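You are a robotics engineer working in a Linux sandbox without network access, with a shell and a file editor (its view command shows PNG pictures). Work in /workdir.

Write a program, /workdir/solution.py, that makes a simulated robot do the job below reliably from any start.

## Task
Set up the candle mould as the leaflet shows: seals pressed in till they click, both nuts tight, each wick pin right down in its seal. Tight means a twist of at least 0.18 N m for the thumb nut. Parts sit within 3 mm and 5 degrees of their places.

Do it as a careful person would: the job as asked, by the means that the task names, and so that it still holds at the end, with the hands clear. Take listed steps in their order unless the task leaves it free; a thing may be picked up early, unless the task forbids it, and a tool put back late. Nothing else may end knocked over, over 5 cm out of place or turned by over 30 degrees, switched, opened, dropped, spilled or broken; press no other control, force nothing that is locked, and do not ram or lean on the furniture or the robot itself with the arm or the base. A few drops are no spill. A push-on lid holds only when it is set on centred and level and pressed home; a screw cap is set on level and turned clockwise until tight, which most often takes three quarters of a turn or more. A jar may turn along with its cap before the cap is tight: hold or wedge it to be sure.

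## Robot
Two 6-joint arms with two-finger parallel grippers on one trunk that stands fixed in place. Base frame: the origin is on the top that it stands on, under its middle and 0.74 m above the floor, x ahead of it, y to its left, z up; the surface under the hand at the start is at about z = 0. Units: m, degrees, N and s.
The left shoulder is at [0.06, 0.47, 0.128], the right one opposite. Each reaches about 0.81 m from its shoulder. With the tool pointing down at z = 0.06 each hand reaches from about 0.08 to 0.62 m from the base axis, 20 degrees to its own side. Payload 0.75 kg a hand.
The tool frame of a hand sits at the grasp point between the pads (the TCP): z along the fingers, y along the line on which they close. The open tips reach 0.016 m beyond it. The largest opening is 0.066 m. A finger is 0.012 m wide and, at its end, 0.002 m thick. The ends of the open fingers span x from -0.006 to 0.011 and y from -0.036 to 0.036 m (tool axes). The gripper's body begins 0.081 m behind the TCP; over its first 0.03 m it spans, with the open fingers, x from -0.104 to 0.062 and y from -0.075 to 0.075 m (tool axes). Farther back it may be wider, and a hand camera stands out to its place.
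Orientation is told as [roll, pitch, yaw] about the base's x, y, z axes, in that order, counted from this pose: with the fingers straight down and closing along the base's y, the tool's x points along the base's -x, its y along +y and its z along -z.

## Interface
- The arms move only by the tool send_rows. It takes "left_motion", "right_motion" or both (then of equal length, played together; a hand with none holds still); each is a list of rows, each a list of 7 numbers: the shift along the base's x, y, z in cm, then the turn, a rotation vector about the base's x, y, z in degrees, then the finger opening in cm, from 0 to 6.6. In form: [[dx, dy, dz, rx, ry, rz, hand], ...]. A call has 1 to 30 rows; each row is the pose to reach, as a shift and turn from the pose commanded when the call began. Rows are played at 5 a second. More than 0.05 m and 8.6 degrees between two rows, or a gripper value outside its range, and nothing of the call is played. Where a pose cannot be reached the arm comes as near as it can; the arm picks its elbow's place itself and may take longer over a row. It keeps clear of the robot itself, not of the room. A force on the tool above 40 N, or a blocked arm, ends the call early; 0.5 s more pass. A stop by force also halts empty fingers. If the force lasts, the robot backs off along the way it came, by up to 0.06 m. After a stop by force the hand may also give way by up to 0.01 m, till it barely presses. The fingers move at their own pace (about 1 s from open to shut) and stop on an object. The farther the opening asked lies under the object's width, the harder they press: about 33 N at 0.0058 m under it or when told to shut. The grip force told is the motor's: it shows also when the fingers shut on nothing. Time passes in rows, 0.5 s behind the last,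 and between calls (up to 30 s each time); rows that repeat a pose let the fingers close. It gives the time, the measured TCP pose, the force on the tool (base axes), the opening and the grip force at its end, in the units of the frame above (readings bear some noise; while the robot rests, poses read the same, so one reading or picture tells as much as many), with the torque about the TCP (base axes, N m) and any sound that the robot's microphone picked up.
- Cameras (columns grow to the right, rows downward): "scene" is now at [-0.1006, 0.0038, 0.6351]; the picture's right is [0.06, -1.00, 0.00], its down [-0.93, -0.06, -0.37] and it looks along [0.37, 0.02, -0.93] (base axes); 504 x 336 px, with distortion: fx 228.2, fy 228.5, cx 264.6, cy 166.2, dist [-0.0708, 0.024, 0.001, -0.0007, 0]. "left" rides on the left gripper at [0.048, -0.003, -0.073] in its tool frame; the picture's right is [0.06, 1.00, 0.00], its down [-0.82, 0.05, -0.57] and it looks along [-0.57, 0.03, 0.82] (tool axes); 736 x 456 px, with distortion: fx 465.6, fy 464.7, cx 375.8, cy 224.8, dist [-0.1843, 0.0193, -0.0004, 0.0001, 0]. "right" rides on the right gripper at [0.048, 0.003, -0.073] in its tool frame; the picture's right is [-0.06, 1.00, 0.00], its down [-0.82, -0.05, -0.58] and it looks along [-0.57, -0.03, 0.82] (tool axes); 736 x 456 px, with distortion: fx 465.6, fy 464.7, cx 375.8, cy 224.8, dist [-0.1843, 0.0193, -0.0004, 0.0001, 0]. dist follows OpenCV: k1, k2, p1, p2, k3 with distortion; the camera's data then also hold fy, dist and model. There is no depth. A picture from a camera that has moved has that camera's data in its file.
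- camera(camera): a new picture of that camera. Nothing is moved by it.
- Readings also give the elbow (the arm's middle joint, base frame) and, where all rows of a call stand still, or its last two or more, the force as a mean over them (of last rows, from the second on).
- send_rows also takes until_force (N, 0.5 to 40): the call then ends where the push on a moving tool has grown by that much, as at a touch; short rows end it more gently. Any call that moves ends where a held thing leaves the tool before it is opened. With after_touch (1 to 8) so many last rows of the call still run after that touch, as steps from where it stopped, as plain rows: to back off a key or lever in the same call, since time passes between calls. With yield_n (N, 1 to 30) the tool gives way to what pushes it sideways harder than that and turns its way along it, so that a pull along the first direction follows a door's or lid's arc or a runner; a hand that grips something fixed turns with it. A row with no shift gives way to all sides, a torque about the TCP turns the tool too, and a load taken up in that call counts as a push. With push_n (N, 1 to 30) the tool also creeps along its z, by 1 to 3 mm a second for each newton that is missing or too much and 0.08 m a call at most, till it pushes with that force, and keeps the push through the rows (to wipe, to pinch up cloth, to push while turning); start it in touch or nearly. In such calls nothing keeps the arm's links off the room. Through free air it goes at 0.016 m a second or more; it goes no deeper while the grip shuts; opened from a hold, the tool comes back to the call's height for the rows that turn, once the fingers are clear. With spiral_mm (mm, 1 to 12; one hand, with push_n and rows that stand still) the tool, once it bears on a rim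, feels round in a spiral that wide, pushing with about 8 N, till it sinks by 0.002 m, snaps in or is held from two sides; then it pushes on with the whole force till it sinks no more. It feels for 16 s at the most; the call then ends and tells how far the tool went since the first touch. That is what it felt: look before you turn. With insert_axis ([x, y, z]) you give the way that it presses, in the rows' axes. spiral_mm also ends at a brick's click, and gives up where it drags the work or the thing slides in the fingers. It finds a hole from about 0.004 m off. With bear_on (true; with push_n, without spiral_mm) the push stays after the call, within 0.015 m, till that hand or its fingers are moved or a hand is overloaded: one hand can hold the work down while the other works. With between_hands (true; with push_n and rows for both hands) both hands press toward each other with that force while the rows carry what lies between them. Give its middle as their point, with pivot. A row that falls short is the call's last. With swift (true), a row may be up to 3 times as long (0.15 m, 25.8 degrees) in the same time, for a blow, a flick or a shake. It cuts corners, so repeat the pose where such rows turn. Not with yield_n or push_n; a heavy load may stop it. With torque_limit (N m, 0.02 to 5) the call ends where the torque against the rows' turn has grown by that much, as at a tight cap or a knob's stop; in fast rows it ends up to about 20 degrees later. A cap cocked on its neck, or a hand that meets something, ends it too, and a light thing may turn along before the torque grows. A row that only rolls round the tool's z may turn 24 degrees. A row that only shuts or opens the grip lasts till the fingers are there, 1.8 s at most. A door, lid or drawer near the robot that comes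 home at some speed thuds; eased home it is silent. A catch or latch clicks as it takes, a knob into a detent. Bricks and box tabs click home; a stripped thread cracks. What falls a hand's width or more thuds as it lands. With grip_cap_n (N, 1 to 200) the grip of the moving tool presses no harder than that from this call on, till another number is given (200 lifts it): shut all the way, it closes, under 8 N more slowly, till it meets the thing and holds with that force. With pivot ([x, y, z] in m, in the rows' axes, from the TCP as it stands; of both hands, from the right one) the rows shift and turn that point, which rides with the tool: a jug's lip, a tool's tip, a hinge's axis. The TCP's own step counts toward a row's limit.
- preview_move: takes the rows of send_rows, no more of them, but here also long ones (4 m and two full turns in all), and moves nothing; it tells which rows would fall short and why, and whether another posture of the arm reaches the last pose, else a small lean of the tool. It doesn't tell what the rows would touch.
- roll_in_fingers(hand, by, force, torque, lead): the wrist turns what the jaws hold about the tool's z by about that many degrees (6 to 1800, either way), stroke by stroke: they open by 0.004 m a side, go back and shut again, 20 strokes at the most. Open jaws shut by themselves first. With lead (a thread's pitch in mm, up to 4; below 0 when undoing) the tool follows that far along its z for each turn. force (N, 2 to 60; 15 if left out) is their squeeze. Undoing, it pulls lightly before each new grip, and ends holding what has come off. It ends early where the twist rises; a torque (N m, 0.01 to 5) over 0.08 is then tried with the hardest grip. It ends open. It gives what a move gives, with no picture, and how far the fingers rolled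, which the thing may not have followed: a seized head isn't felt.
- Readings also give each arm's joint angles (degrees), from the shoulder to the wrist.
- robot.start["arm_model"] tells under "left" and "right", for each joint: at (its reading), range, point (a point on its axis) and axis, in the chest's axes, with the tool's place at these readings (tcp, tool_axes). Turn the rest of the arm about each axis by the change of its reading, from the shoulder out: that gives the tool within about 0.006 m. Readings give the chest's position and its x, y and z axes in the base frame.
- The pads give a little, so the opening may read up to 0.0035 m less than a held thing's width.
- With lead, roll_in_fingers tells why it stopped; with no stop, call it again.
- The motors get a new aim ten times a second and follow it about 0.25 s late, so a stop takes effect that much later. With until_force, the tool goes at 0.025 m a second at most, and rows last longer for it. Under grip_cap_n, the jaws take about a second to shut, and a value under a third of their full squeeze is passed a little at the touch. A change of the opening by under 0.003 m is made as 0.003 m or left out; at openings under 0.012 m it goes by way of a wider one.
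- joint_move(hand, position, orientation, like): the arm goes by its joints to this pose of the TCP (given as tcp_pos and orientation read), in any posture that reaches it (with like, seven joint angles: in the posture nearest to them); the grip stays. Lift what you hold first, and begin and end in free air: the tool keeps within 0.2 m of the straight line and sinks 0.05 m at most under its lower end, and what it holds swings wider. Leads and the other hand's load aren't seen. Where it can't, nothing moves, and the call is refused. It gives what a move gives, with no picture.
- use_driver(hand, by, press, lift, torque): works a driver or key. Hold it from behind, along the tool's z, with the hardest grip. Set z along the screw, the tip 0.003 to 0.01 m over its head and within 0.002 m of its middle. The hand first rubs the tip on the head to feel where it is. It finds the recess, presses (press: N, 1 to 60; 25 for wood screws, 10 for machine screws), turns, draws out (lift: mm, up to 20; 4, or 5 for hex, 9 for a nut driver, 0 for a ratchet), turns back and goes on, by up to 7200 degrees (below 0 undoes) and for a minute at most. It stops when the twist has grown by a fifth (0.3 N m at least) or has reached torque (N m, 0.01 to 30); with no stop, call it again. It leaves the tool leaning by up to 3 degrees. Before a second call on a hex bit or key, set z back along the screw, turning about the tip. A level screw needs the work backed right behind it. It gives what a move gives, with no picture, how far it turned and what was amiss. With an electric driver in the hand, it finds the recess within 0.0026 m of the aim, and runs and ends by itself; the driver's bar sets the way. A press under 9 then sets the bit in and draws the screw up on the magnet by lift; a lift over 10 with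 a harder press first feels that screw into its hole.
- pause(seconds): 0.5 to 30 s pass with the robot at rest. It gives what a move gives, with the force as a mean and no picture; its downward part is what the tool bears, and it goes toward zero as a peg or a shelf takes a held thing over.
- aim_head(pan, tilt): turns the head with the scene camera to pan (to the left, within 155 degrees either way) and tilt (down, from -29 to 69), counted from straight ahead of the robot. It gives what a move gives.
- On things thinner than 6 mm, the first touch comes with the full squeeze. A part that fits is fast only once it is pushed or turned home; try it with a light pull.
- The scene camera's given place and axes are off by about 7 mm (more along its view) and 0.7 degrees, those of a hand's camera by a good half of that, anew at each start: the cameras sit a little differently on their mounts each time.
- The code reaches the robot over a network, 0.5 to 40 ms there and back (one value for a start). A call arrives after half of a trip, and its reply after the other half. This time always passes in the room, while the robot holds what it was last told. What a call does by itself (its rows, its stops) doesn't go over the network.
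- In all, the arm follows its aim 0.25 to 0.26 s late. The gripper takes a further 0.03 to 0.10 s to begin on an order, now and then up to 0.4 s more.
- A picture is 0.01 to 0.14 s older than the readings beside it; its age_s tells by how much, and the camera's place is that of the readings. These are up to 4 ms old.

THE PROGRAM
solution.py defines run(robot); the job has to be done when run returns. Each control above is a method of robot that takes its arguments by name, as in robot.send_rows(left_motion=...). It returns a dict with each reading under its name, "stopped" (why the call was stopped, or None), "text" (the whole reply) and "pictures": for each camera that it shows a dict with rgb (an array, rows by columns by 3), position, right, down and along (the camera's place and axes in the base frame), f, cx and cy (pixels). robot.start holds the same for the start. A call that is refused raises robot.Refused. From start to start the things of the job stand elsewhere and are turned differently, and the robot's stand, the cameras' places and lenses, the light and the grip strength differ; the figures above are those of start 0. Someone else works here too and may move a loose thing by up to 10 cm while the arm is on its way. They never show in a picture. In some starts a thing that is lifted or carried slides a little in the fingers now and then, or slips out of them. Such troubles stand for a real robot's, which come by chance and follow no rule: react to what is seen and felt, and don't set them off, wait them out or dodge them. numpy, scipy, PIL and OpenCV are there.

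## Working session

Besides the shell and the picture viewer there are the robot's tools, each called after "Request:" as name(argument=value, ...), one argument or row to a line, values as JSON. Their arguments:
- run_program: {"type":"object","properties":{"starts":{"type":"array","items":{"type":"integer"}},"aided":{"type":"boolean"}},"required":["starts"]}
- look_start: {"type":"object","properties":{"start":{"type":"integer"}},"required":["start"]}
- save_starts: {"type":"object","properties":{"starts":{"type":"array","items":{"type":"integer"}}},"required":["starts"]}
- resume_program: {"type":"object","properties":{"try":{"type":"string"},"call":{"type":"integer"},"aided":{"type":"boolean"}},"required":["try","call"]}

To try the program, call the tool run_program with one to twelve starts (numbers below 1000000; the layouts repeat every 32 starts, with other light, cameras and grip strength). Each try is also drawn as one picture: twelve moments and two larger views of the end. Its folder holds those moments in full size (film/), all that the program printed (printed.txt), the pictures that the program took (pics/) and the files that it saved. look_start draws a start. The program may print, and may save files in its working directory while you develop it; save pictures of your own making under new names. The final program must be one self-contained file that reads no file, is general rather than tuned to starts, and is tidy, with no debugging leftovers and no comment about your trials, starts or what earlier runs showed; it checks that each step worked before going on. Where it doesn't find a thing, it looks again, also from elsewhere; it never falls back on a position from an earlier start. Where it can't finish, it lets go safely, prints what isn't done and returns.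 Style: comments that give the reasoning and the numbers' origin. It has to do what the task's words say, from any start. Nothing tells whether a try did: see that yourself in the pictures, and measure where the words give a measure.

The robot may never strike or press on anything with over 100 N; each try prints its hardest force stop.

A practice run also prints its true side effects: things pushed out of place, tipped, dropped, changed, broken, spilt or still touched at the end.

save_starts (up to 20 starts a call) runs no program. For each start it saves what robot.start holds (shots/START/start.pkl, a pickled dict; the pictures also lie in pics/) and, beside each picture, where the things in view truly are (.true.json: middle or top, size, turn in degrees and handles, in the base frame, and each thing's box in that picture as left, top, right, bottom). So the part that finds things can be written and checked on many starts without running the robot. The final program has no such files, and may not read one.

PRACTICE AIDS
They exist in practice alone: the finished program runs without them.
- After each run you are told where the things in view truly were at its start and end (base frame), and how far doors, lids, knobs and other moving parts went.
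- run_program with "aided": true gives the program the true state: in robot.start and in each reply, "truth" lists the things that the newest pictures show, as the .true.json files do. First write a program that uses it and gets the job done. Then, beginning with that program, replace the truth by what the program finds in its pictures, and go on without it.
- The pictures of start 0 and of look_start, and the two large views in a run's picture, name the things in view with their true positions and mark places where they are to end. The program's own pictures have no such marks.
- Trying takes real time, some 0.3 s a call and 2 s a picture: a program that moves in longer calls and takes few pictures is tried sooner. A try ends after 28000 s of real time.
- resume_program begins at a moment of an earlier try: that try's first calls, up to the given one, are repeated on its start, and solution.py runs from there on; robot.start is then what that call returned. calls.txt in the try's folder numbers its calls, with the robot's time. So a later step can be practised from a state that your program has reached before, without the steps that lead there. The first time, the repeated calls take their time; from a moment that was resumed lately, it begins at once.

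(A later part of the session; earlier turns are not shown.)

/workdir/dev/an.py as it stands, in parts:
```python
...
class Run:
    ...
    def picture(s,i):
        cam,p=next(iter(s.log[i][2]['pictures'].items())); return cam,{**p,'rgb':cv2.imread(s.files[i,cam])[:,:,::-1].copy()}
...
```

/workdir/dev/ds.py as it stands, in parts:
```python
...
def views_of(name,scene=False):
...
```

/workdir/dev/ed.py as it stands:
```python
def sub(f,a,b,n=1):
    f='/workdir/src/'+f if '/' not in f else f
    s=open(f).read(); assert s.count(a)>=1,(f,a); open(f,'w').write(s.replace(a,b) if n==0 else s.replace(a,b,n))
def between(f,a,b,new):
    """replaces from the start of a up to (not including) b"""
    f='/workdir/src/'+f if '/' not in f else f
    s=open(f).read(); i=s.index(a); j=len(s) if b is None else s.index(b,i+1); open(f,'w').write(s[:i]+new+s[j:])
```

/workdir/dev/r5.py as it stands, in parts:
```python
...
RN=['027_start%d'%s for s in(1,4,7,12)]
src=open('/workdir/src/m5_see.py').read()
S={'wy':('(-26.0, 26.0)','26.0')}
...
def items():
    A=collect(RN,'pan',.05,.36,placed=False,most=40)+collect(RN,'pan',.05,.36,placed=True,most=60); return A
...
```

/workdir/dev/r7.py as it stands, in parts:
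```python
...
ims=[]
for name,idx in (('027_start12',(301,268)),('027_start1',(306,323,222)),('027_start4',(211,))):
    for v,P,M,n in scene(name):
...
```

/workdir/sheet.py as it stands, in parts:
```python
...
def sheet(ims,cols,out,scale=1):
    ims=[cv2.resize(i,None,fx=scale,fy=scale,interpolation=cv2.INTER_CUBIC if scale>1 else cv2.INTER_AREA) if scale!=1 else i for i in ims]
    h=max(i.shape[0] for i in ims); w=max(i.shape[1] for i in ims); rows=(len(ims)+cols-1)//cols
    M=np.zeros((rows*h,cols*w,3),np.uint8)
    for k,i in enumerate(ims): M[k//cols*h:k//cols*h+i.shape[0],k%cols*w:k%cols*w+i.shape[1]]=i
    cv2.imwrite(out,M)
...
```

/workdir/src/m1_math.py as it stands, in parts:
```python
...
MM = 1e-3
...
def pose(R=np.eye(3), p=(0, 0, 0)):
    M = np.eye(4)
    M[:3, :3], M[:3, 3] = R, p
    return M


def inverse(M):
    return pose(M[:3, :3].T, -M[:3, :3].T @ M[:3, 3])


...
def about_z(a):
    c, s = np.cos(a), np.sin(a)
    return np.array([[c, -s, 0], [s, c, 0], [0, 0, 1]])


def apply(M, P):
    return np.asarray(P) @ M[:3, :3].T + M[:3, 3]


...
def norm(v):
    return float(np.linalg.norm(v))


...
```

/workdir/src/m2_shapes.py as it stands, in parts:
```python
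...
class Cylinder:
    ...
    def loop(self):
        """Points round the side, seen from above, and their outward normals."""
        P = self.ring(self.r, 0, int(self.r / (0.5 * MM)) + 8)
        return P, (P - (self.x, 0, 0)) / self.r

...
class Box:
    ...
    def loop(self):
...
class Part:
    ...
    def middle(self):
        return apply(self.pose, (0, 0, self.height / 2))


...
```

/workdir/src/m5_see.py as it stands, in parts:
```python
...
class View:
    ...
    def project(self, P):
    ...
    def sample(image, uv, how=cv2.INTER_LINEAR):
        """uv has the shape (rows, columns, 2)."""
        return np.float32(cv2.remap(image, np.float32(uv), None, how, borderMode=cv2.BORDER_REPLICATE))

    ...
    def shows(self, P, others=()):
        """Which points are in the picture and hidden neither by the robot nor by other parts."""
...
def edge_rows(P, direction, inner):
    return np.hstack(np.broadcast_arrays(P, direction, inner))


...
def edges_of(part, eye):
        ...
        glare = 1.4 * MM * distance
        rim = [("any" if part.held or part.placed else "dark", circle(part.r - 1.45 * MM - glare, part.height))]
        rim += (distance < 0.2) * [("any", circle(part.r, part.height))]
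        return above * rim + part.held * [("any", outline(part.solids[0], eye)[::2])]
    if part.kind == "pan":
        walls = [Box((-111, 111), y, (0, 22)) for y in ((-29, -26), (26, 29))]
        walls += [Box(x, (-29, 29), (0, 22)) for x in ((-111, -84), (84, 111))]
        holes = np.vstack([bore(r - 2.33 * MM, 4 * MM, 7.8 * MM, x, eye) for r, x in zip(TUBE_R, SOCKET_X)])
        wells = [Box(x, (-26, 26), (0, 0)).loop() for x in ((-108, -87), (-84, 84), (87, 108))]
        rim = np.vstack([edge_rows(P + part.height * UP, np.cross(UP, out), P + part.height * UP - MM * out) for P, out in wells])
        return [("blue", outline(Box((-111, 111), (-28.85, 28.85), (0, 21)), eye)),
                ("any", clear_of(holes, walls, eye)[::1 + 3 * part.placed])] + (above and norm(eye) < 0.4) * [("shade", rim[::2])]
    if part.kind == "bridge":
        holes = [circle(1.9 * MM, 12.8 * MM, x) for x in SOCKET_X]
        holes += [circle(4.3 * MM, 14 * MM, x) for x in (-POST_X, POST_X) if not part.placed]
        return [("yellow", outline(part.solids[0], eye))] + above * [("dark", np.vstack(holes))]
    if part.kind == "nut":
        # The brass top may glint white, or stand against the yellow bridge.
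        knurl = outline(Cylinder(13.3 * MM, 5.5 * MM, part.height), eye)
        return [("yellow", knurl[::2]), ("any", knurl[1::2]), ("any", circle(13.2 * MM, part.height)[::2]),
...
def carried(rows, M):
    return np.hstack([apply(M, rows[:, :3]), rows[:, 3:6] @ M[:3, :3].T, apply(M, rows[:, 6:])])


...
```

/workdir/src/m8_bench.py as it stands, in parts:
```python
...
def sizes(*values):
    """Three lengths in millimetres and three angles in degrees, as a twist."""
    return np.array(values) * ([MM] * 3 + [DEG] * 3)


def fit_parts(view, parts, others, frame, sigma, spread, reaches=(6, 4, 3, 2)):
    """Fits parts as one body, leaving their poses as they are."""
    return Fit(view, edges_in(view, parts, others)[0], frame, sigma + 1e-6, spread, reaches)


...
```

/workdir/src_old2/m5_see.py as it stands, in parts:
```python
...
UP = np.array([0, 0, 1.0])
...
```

View /workdir/v/a.png

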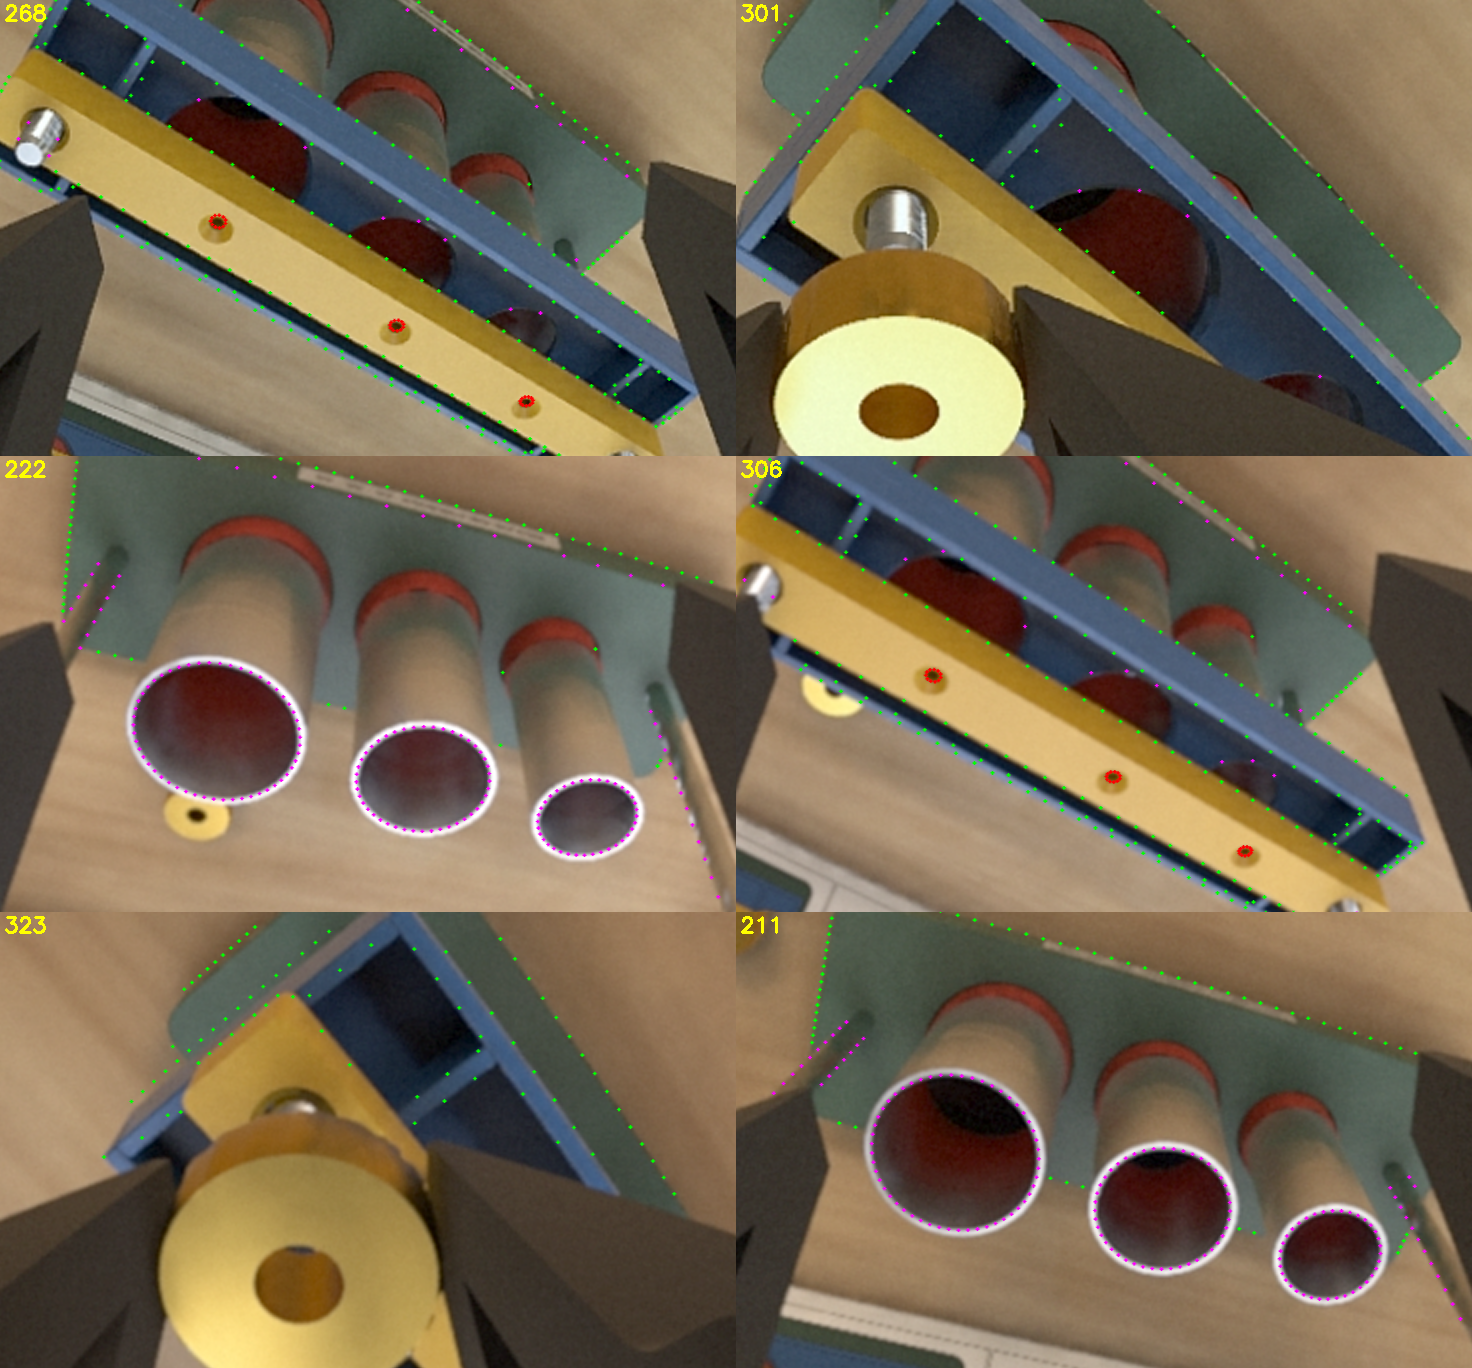

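```bash
cd /workdir/dev; cat > r8.py <<'E'
from r6 import *
# offsets of the rim edges, group by group, in close views of the pan
acc=collections.defaultdict(list)
for name in ['027_start%d'%s for s in(1,4,7,12)]:
    for v,P in views_of(name):
        for p in P:
            if p.kind!='pan' or p.tilt>1 or norm(p.middle()-v.pose[:3,3])>.33: continue
            rest=[o for o in P if o is not p]; best=None
            for flip in(0,np.pi):
                q=copy.copy(p); q.pose=p.pose@pose(about_z(flip)); f=fit_parts(v,[q],rest,q.pose,sizes(3,3,1,.3,.3,1),sizes(4,4,0,0,0,1))
                if best is None or f.support>best[0].support: best=f,q
            f,q=best
            if f.support<.55 or f.count<50: continue
            q.pose=f.motion@q.pose; eye=apply(inverse(q.pose),v.pose[:3,3])
            for x in(-108,-87,-84,84,87,108):
                t=np.linspace(-22,22,12); Q=np.c_[np.full(12,x),t,np.full(12,22.)]*MM; m=v.shows(apply(q.pose,Q),rest)
                if m.sum()<4: continue
                d=np.arange(-4,4.01,.25); L=Q[m][:,None]+d[None,:,None]*MM*np.array([1,0,0]); prof=v.sample(v.cues['any'],v.project(apply(q.pose,L))).sum(-1).mean(0)
                g=np.gradient(prof); sgn={-108:-1,-87:1,-84:-1,84:1,87:-1,108:1}[x]; k=np.argmax(sgn*g*np.exp(-(d/3)**2))
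                slope=(eye[0]-x*MM)/(eye[2]-.022)
                acc[abs(x)].append((np.sign(x)*slope,abs(x)+np.sign(x)*d[k],sgn*g[k]))
for x,A in acc.items():
    A=np.array(A); A=A[A[:,2]>1.5]; c=np.linalg.lstsq(np.c_[np.ones(len(A)),A[:,0]],A[:,1],rcond=None)[0]; print(x,len(A),'x,dz',c,'sd',np.std(A[:,1]-c[0]-c[1]*A[:,0]).round(2)); print(A[np.argsort(A[:,0])][::max(1,len(A)//14),:2].T)
E
python3 r8.py
```

```text
84 60 x,dz [84.77  0.7 ] sd 0.74
[[-3.31 -1.48 -0.91 -0.85 -0.8  -0.8  -0.74 -0.62 -0.51 -0.17  0.01  0.05  0.06  0.06  0.18]
 [82.25 83.5  84.   84.25 84.25 84.25 84.   84.25 84.5  84.75 85.   85.5  85.   85.25 85.75]]
87 58 x,dz [87.74  0.51] sd 0.51
[[-3.34 -1.5  -0.93 -0.86 -0.81 -0.81 -0.76 -0.63 -0.52 -0.15  0.03  0.04  0.05  0.05  0.22]
 [87.5  86.75 87.   87.75 87.   87.   87.   86.75 87.5  87.   87.   88.25 88.   87.75 90.25]]
108 48 x,dz [108.28   0.55] sd 0.9
[[ -3.55  -1.63  -1.04  -0.97  -0.93  -0.87  -0.6   -0.31  -0.16  -0.07  -0.05  -0.05  -0.04  -0.04   0.14   0.23]
 [107.75 108.   107.5  107.25 108.   107.75 107.75 108.   108.   108.   108.25 107.75 107.75 108.   110.   107.75]]
```

```bash
cd /workdir/dev; python3 - <<'E'
from ed import *
sub('m5_see.py','''((-108, -87), (-84, 84), (87, 108))]
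        rim = np.vstack([edge_rows(P + part.height * UP, np.cross(UP, out), P + part.height * UP - MM * out) for P, out in wells])''','''((-108, -87.5), (-85, 85), (87.5, 108))]
        rim = np.vstack([edge_rows(P, np.cross(UP, out), P - MM * out) for P, out in wells])''')
sub('m5_see.py','''wells = [Box(x, (-26, 26), (0, 0)).loop()''','''wells = [Box(x, (-26, 26), (0, 0)).loop()''')
sub('m5_see.py','''[("shade", rim[::2])]''','''[("shade", carried(rim[::2], pose(p=21.6 * MM * UP)))]''')
from an import *
r=Run('027_start12'); ims=[]
for i in (596,605,627,641,663,694):
    cam,p=r.picture(i); im=(255*(p['rgb'][:,:,::-1]/255.)**.75).astype(np.uint8)[290:400,300:420]; ims.append(cv2.resize(im,None,fx=4,fy=4,interpolation=cv2.INTER_CUBIC))
sheet(ims,3,'/workdir/v/a.png',1)
E
```

```text
(no output)
```

View /workdir/v/a.png

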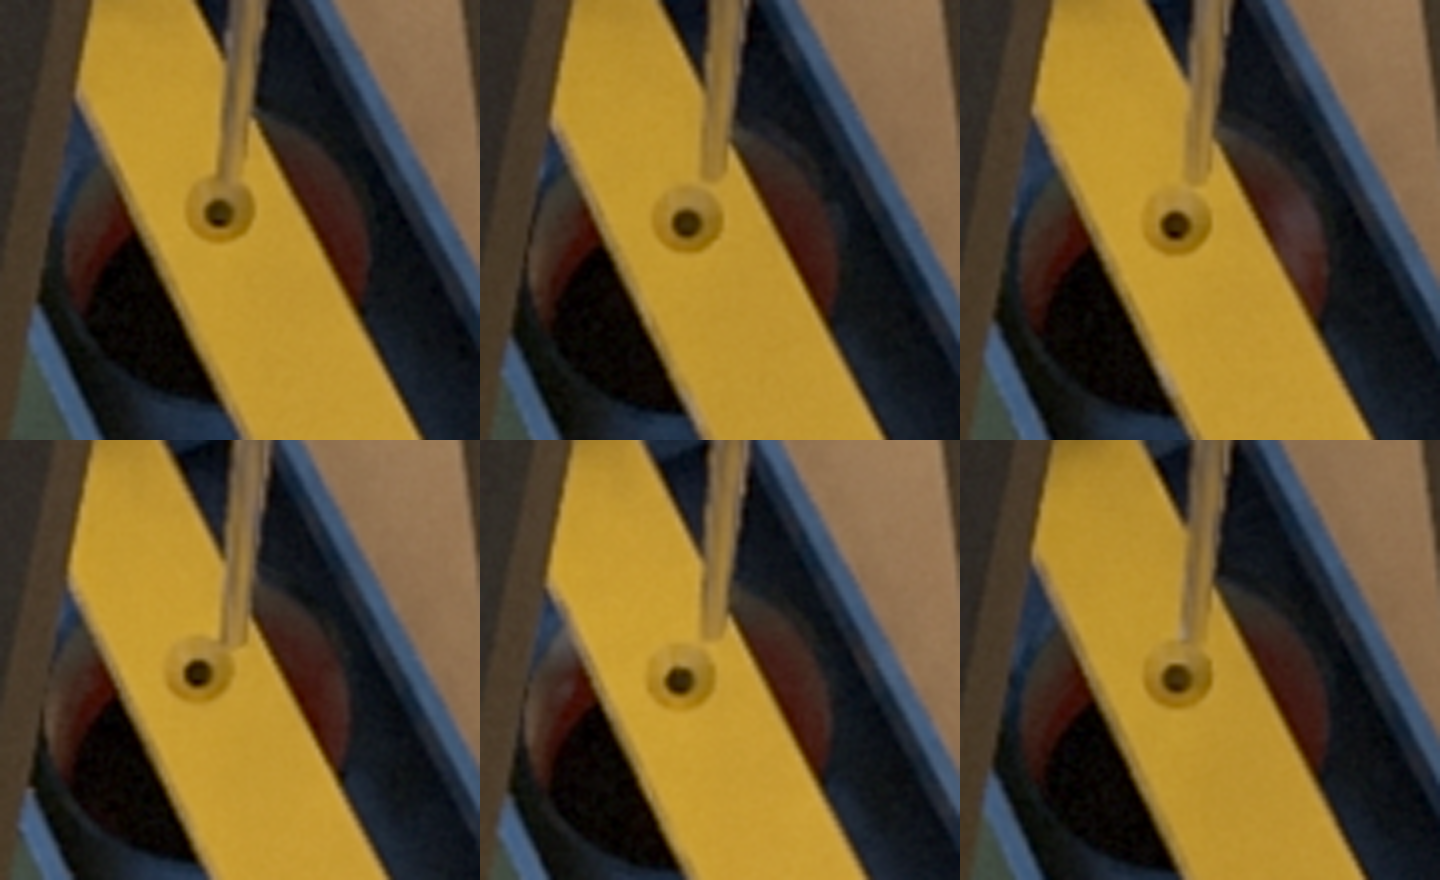

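```bash
cd /workdir && ls && wc -l src/*.py && cat src/m3_arm.py
```

```text
build.py
dev
mont.py
pics
runs
sheet.py
shots
solution.py
src
src_old1
src_old2
src_old3
src_old4
start0
v
   182 src/m1_math.py
   287 src/m2_shapes.py
   239 src/m3_arm.py
    79 src/m4_plan.py
   315 src/m5_see.py
   110 src/m6_eyes.py
   118 src/m7_search.py
   290 src/m8_bench.py
   444 src/m9_job.py
  2064 total
# ---------------------------------------------------------------------------
# Moving an arm
# ---------------------------------------------------------------------------

# Joint stiffness in N m per radian, from the torque read against the lag while pressing.
STIFFNESS = np.array([80, 240, 240, 60, 80, 25])
ROLL = np.eye(6)[5]
# The controller passes over changes of aim under about 2 mm and half a degree, so a fine step
# is made in rows of (share of the step, roll in degrees): the roll makes it take note of each.
FINE_STEP = ((0.25, 1.5), (0.5, -1.5), (0.75, 1.5), (1, -1.5), (1, 0), (1, 0))


def dead_band(shoulder, q):
    """How far a joint's aim has to lie from the joint before it moves down (row 0) or up
    (row 1). The band's middle and width grow with the weight on the joint; the factors
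    (degrees, degrees per N m) were fitted to slow steps all over the workspace."""
    points, axes, tool = skeleton(shoulder, q)
    masses = [(1, 0.79, (points[1] + 2 * points[2]) / 3),
              (2, 0.73, points[2] + 0.62 * (points[4] - points[2])),
              (4, 0.72, apply(tool, (-0.007, 0, -0.104)))]
    load = sum((np.arange(6) <= last) * (axes * np.cross(centre - points, (0, 0, -9.81 * mass))).sum(1)
               for last, mass, centre in masses)
    middle = -load * (0, 0.145, 0.135, 0.65, 0.25, 0)
    half = (0.14, 0.19, 0.08, 0.1, 0.16, 0.1) + np.abs(load) * (0, 0.087, 0.09, 0, 0, 0)
    return np.array([middle - half, middle + half]) * DEG


class Arm:
    """All poses and joint angles here are true ones: readings plus the offsets found by
    calibration. Only `aim`, the pose last commanded, is in the controller's terms."""

    def __init__(self, link, hand):
        self.link, self.hand = link, hand
        self.nominal = self.shoulder = pose(p=SHOULDER[hand])
        self.offset = np.zeros(6)
        self.opening = OPEN
        self.aim = None
        self.mount = self.mount_by_fingers = self.mount_information = None
        # The part in the fingers, the grip it was taken with, and the tool's pose in its frame.
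        self.load = self.grip = self.grasp = None

    def body(self):
        if self.load:
            return Body(self.grip.width, self.load, self.grasp)
        return Body(max(self.opening, self.read("opening")))

    def read(self, name):
        return self.link.latest[f"{self.hand}_{name}"]

    def q_read(self):
        R = Rotation.from_euler("xyz", self.read("orientation"), degrees=True).as_matrix()
        return joints_for(self.nominal, pose(R @ FINGERS_DOWN, self.read("tcp_pos")))

    def q(self):
        return self.q_read() + self.offset

    def tool(self, q=None):
        return forward(self.shoulder, self.q() if q is None else q)

    def reach(self, M):
        """Joint angles for a tool pose, or None if they are out of range."""
        q = joints_for(self.shoulder, M)
        return q if q is not None and leeway(self.hand, q - self.offset).min() > 0 else None

    def band(self, q):
        return dead_band(self.shoulder, q)

    def take_charge(self, q=None):
        """Rows count from the commanded pose, which no reading tells. A joint move sets it."""
        q = self.q() if q is None else q
        aim = q - self.offset + self.band(q).mean(0)
        M = forward(self.nominal, aim)
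        angles = Rotation.from_matrix(M[:3, :3] @ FINGERS_DOWN).as_euler("xyz", degrees=True)
        self.link.call("joint_move", hand=self.hand, position=M[:3, 3].tolist(),
                       orientation=angles.tolist())
        self.aim = aim

    def rows(self, start, aims):
        shifts = [gap(forward(self.nominal, start), forward(self.nominal, a)) for a in aims]
        return {f"{self.hand}_motion": [[*(s[:3] * 100).tolist(), *(s[3:] / DEG).tolist(), self.opening * 100]
                                        for s in shifts]}

    def allows(self, q):
        """Asks the controller whether it would let the arm come down to q."""
        start, goal = self.q_read(), q - self.offset
        above = np.r_[goal[0], np.array([-10, 90, 0, 100]) * DEG, goal[5]]
        aims = [*np.linspace(start, above, 6)[1:], *np.linspace(above, goal, 5)[1:]]
        reply = self.link.call("preview_move", **self.rows(start if self.aim is None else self.aim, aims))
        short_rows = reply.get(f"{self.hand} hand would fall short", "").split("(")[0]
        return str(len(aims)) not in short_rows

    def play(self, aims, **options):
        """Sends joint aims as rows. Returns False if the robot did not get through them."""
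        if self.aim is None:
            # The last call was cut short, which leaves the command about where the arm is.
            start = self.q_read()
        else:
            start = self.aim
        # send_rows refuses steps over 5 cm or 8.6 degrees (24 for a pure roll); those are split.
        steps = []
        for a, b in zip([start] + aims, aims):
            d = gap(forward(self.nominal, a), forward(self.nominal, b))
            widest = 23 * DEG if np.allclose(a[:5], b[:5]) else 8 * DEG
            n = int(max(norm(d[:3]) / 0.047, norm(d[3:]) / widest)) + 1
            steps += [a + (b - a) * k / n for k in range(1, n + 1)]
        # Twenty rows turn less than half a circle, so their rotation vectors do not wrap.
        for k in range(0, len(steps), 20):
            reply = self.link.call("send_rows", **self.rows(start, steps[k:k + 20]), **options)
            if reply["stopped"] or any("out of reach" in key for key in reply):
                self.aim = None
                return False
            start = steps[k:k + 20][-1]
        if self.aim is not None:
            self.aim = start
        return True

    def lag(self):
        return self.band(self.q()).mean(0) if self.aim is None else self.aim - self.q_read()

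    def aims_for(self, path, push=None):
        """Each joint's aim leads it along the path by the edge of its dead band. push holds a
        joint torque for each row, which is made by aiming beyond."""
        here = self.q()
        lag = np.clip(self.lag(), *self.band(here))
        heading, aims = np.zeros(6), []
        for k, q in enumerate(path):
            moving = np.abs(q - here) > 0.03 * DEG
            heading = np.where(moving, np.sign(q - here), heading)
            here = np.where(moving, q, here)
            spring = 0 if push is None else push[k] / STIFFNESS
            side = np.where(np.abs(spring) > 0.05 * DEG, np.sign(spring), heading)
            low, high = self.band(q)
            aims.append(q - self.offset + spring + np.where(side > 0, high, np.where(side < 0, low, lag)))
        return aims

    def follow(self, path, push=None, hold=1):
        """Goes through the joint angles in path, one a row."""
        aims = self.aims_for(path, push)
        return self.play(aims + aims[-1:] * hold)

    def move(self, path):
        """follow in free air."""
        if not self.follow(path):
            raise Trouble(f"the {self.hand} arm was stopped")
        if self.aim is None:
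            self.take_charge(path[-1])

    def spaced(self, corners, pace=1.0):
        """Rows along a polyline in joint space, easing in and out at each corner. At full pace
        a row is 4 cm or 7 degrees, just within the limits of send_rows."""
        path = []
        for a, b in zip(corners, corners[1:]):
            s = np.linspace(0, 1, 25)
            poses = [self.tool(a + t * (b - a)) for t in s]
            steps = [gap(m, n) for m, n in zip(poses, poses[1:])]
            cost = np.cumsum([0] + [max(norm(d[:3]) / 0.04, norm(d[3:]) / (7 * DEG), 1e-9) for d in steps]) / pace
            n = int(np.ceil(cost[-1])) + 1
            rate = np.minimum(np.minimum(np.arange(n) + 1, n - np.arange(n)) / 2, 1)
            path += [a + t * (b - a) for t in np.interp(np.cumsum(rate) / rate.sum() * cost[-1], cost, s)]
        return path

    def line(self, goal, step, start=None):
        """Joint angles along the straight way to a tool pose, `step` metres apart."""
        start = self.tool() if start is None else start
        d = gap(start, goal)
        n = int(max(norm(d[:3]) / step, norm(d[3:]) / (5 * DEG))) + 1
        path = [joints_for(self.shoulder, nudged(start, d * k / n)) for k in range(1, n + 1)]
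        if any(q is None for q in path):
            raise Trouble(f"out of the {self.hand} arm's reach")
        return path

    def glide(self, goal, step=10 * MM):
        self.move(self.line(goal, step))

    def settle(self, goal, spot, within=0.5 * MM, lever=0.04, tries=3):
        """Brings a spot, given in the tool frame, to where it is at the goal pose. Height matters
        less, and a turn counts as at the end of the lever. Small steps are made without the
        shoulder, which has the most friction."""
        weight = np.array([1, 1, 0.3, lever, lever, lever])
        for k in range(tries + 1):
            q, now = self.q(), self.tool()
            at = apply(now, spot)
            miss = np.r_[apply(goal, spot) - at, gap(now, goal)[3:]] * weight
            if k == tries or max(norm(miss[:2]), abs(miss[2]), norm(miss[3:])) < within:
                self.link.note("settle", self.hand, k, miss / weight)  # DEV
                return
            J = jacobian(self.shoulder, q, at) * weight[:, None]
            for used in (np.arange(6) != 1, np.ones(6)):
                step = np.linalg.solve((J * used).T @ (J * used) + 1e-5 * np.eye(6), (J * used).T @ miss)
                if norm(miss - J @ step) < 0.7 * within:
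                    break
            if self.aim is None:
                self.take_charge()
            change = self.aims_for([q + step])[0] - self.aim
            if not self.play([self.aim + share * change + roll * DEG * ROLL for share, roll in FINE_STEP]):
                raise Trouble(f"the {self.hand} arm was stopped")

    def press(self, goal, force, step=2 * MM, hold=2):
        """Goes straight to goal and there builds up a force (a vector, N) by aiming beyond it
        as far as the soft joints yield under that force, so that it has no sideways part."""
        path = self.line(goal, step)
        torque = jacobian(self.shoulder, path[-1])[:3].T @ force
        ramp = int(norm(force) / 4) + 1
        push = [0 * torque] * len(path) + [torque * k / ramp for k in range(1, ramp + 1)]
        return self.follow(path + path[-1:] * ramp, push, hold)

    def roll(self, angle, **options):
        """Turns the last joint alone, clockwise as the hand looks if positive, in calls of less
        than half a circle. Returns False if the turn was stopped."""
        pieces = int(abs(angle) / (160 * DEG)) + 1
        for _ in range(pieces):
            if not self.play([self.aim + angle / pieces * ROLL] * 2, **options):
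                self.aim = self.q_read()
                return False
        return True

    def set_fingers(self, opening, **options):
        self.opening = float(np.clip(opening, 0, OPEN))
        aim = self.q_read() if self.aim is None else self.aim
        self.play([aim] * 2, **options)


class Link:
    """The robot, with the newest readings kept at hand."""

    def __init__(self, robot):
        self.robot, self.latest, self.sounds = robot, robot.start, []
        self.note = getattr(robot, "note", lambda *a: None)  # DEV

    def call(self, name, **arguments):
        try:
            reply = getattr(self.robot, name)(**arguments)
        except self.robot.Refused as refusal:
            raise Trouble(f"{name} was refused: {refusal}") from refusal
        if "left_tcp_pos" in reply:
            self.latest = reply
        if reply.get("heard"):
            self.sounds.append(reply["heard"])
        return reply
```

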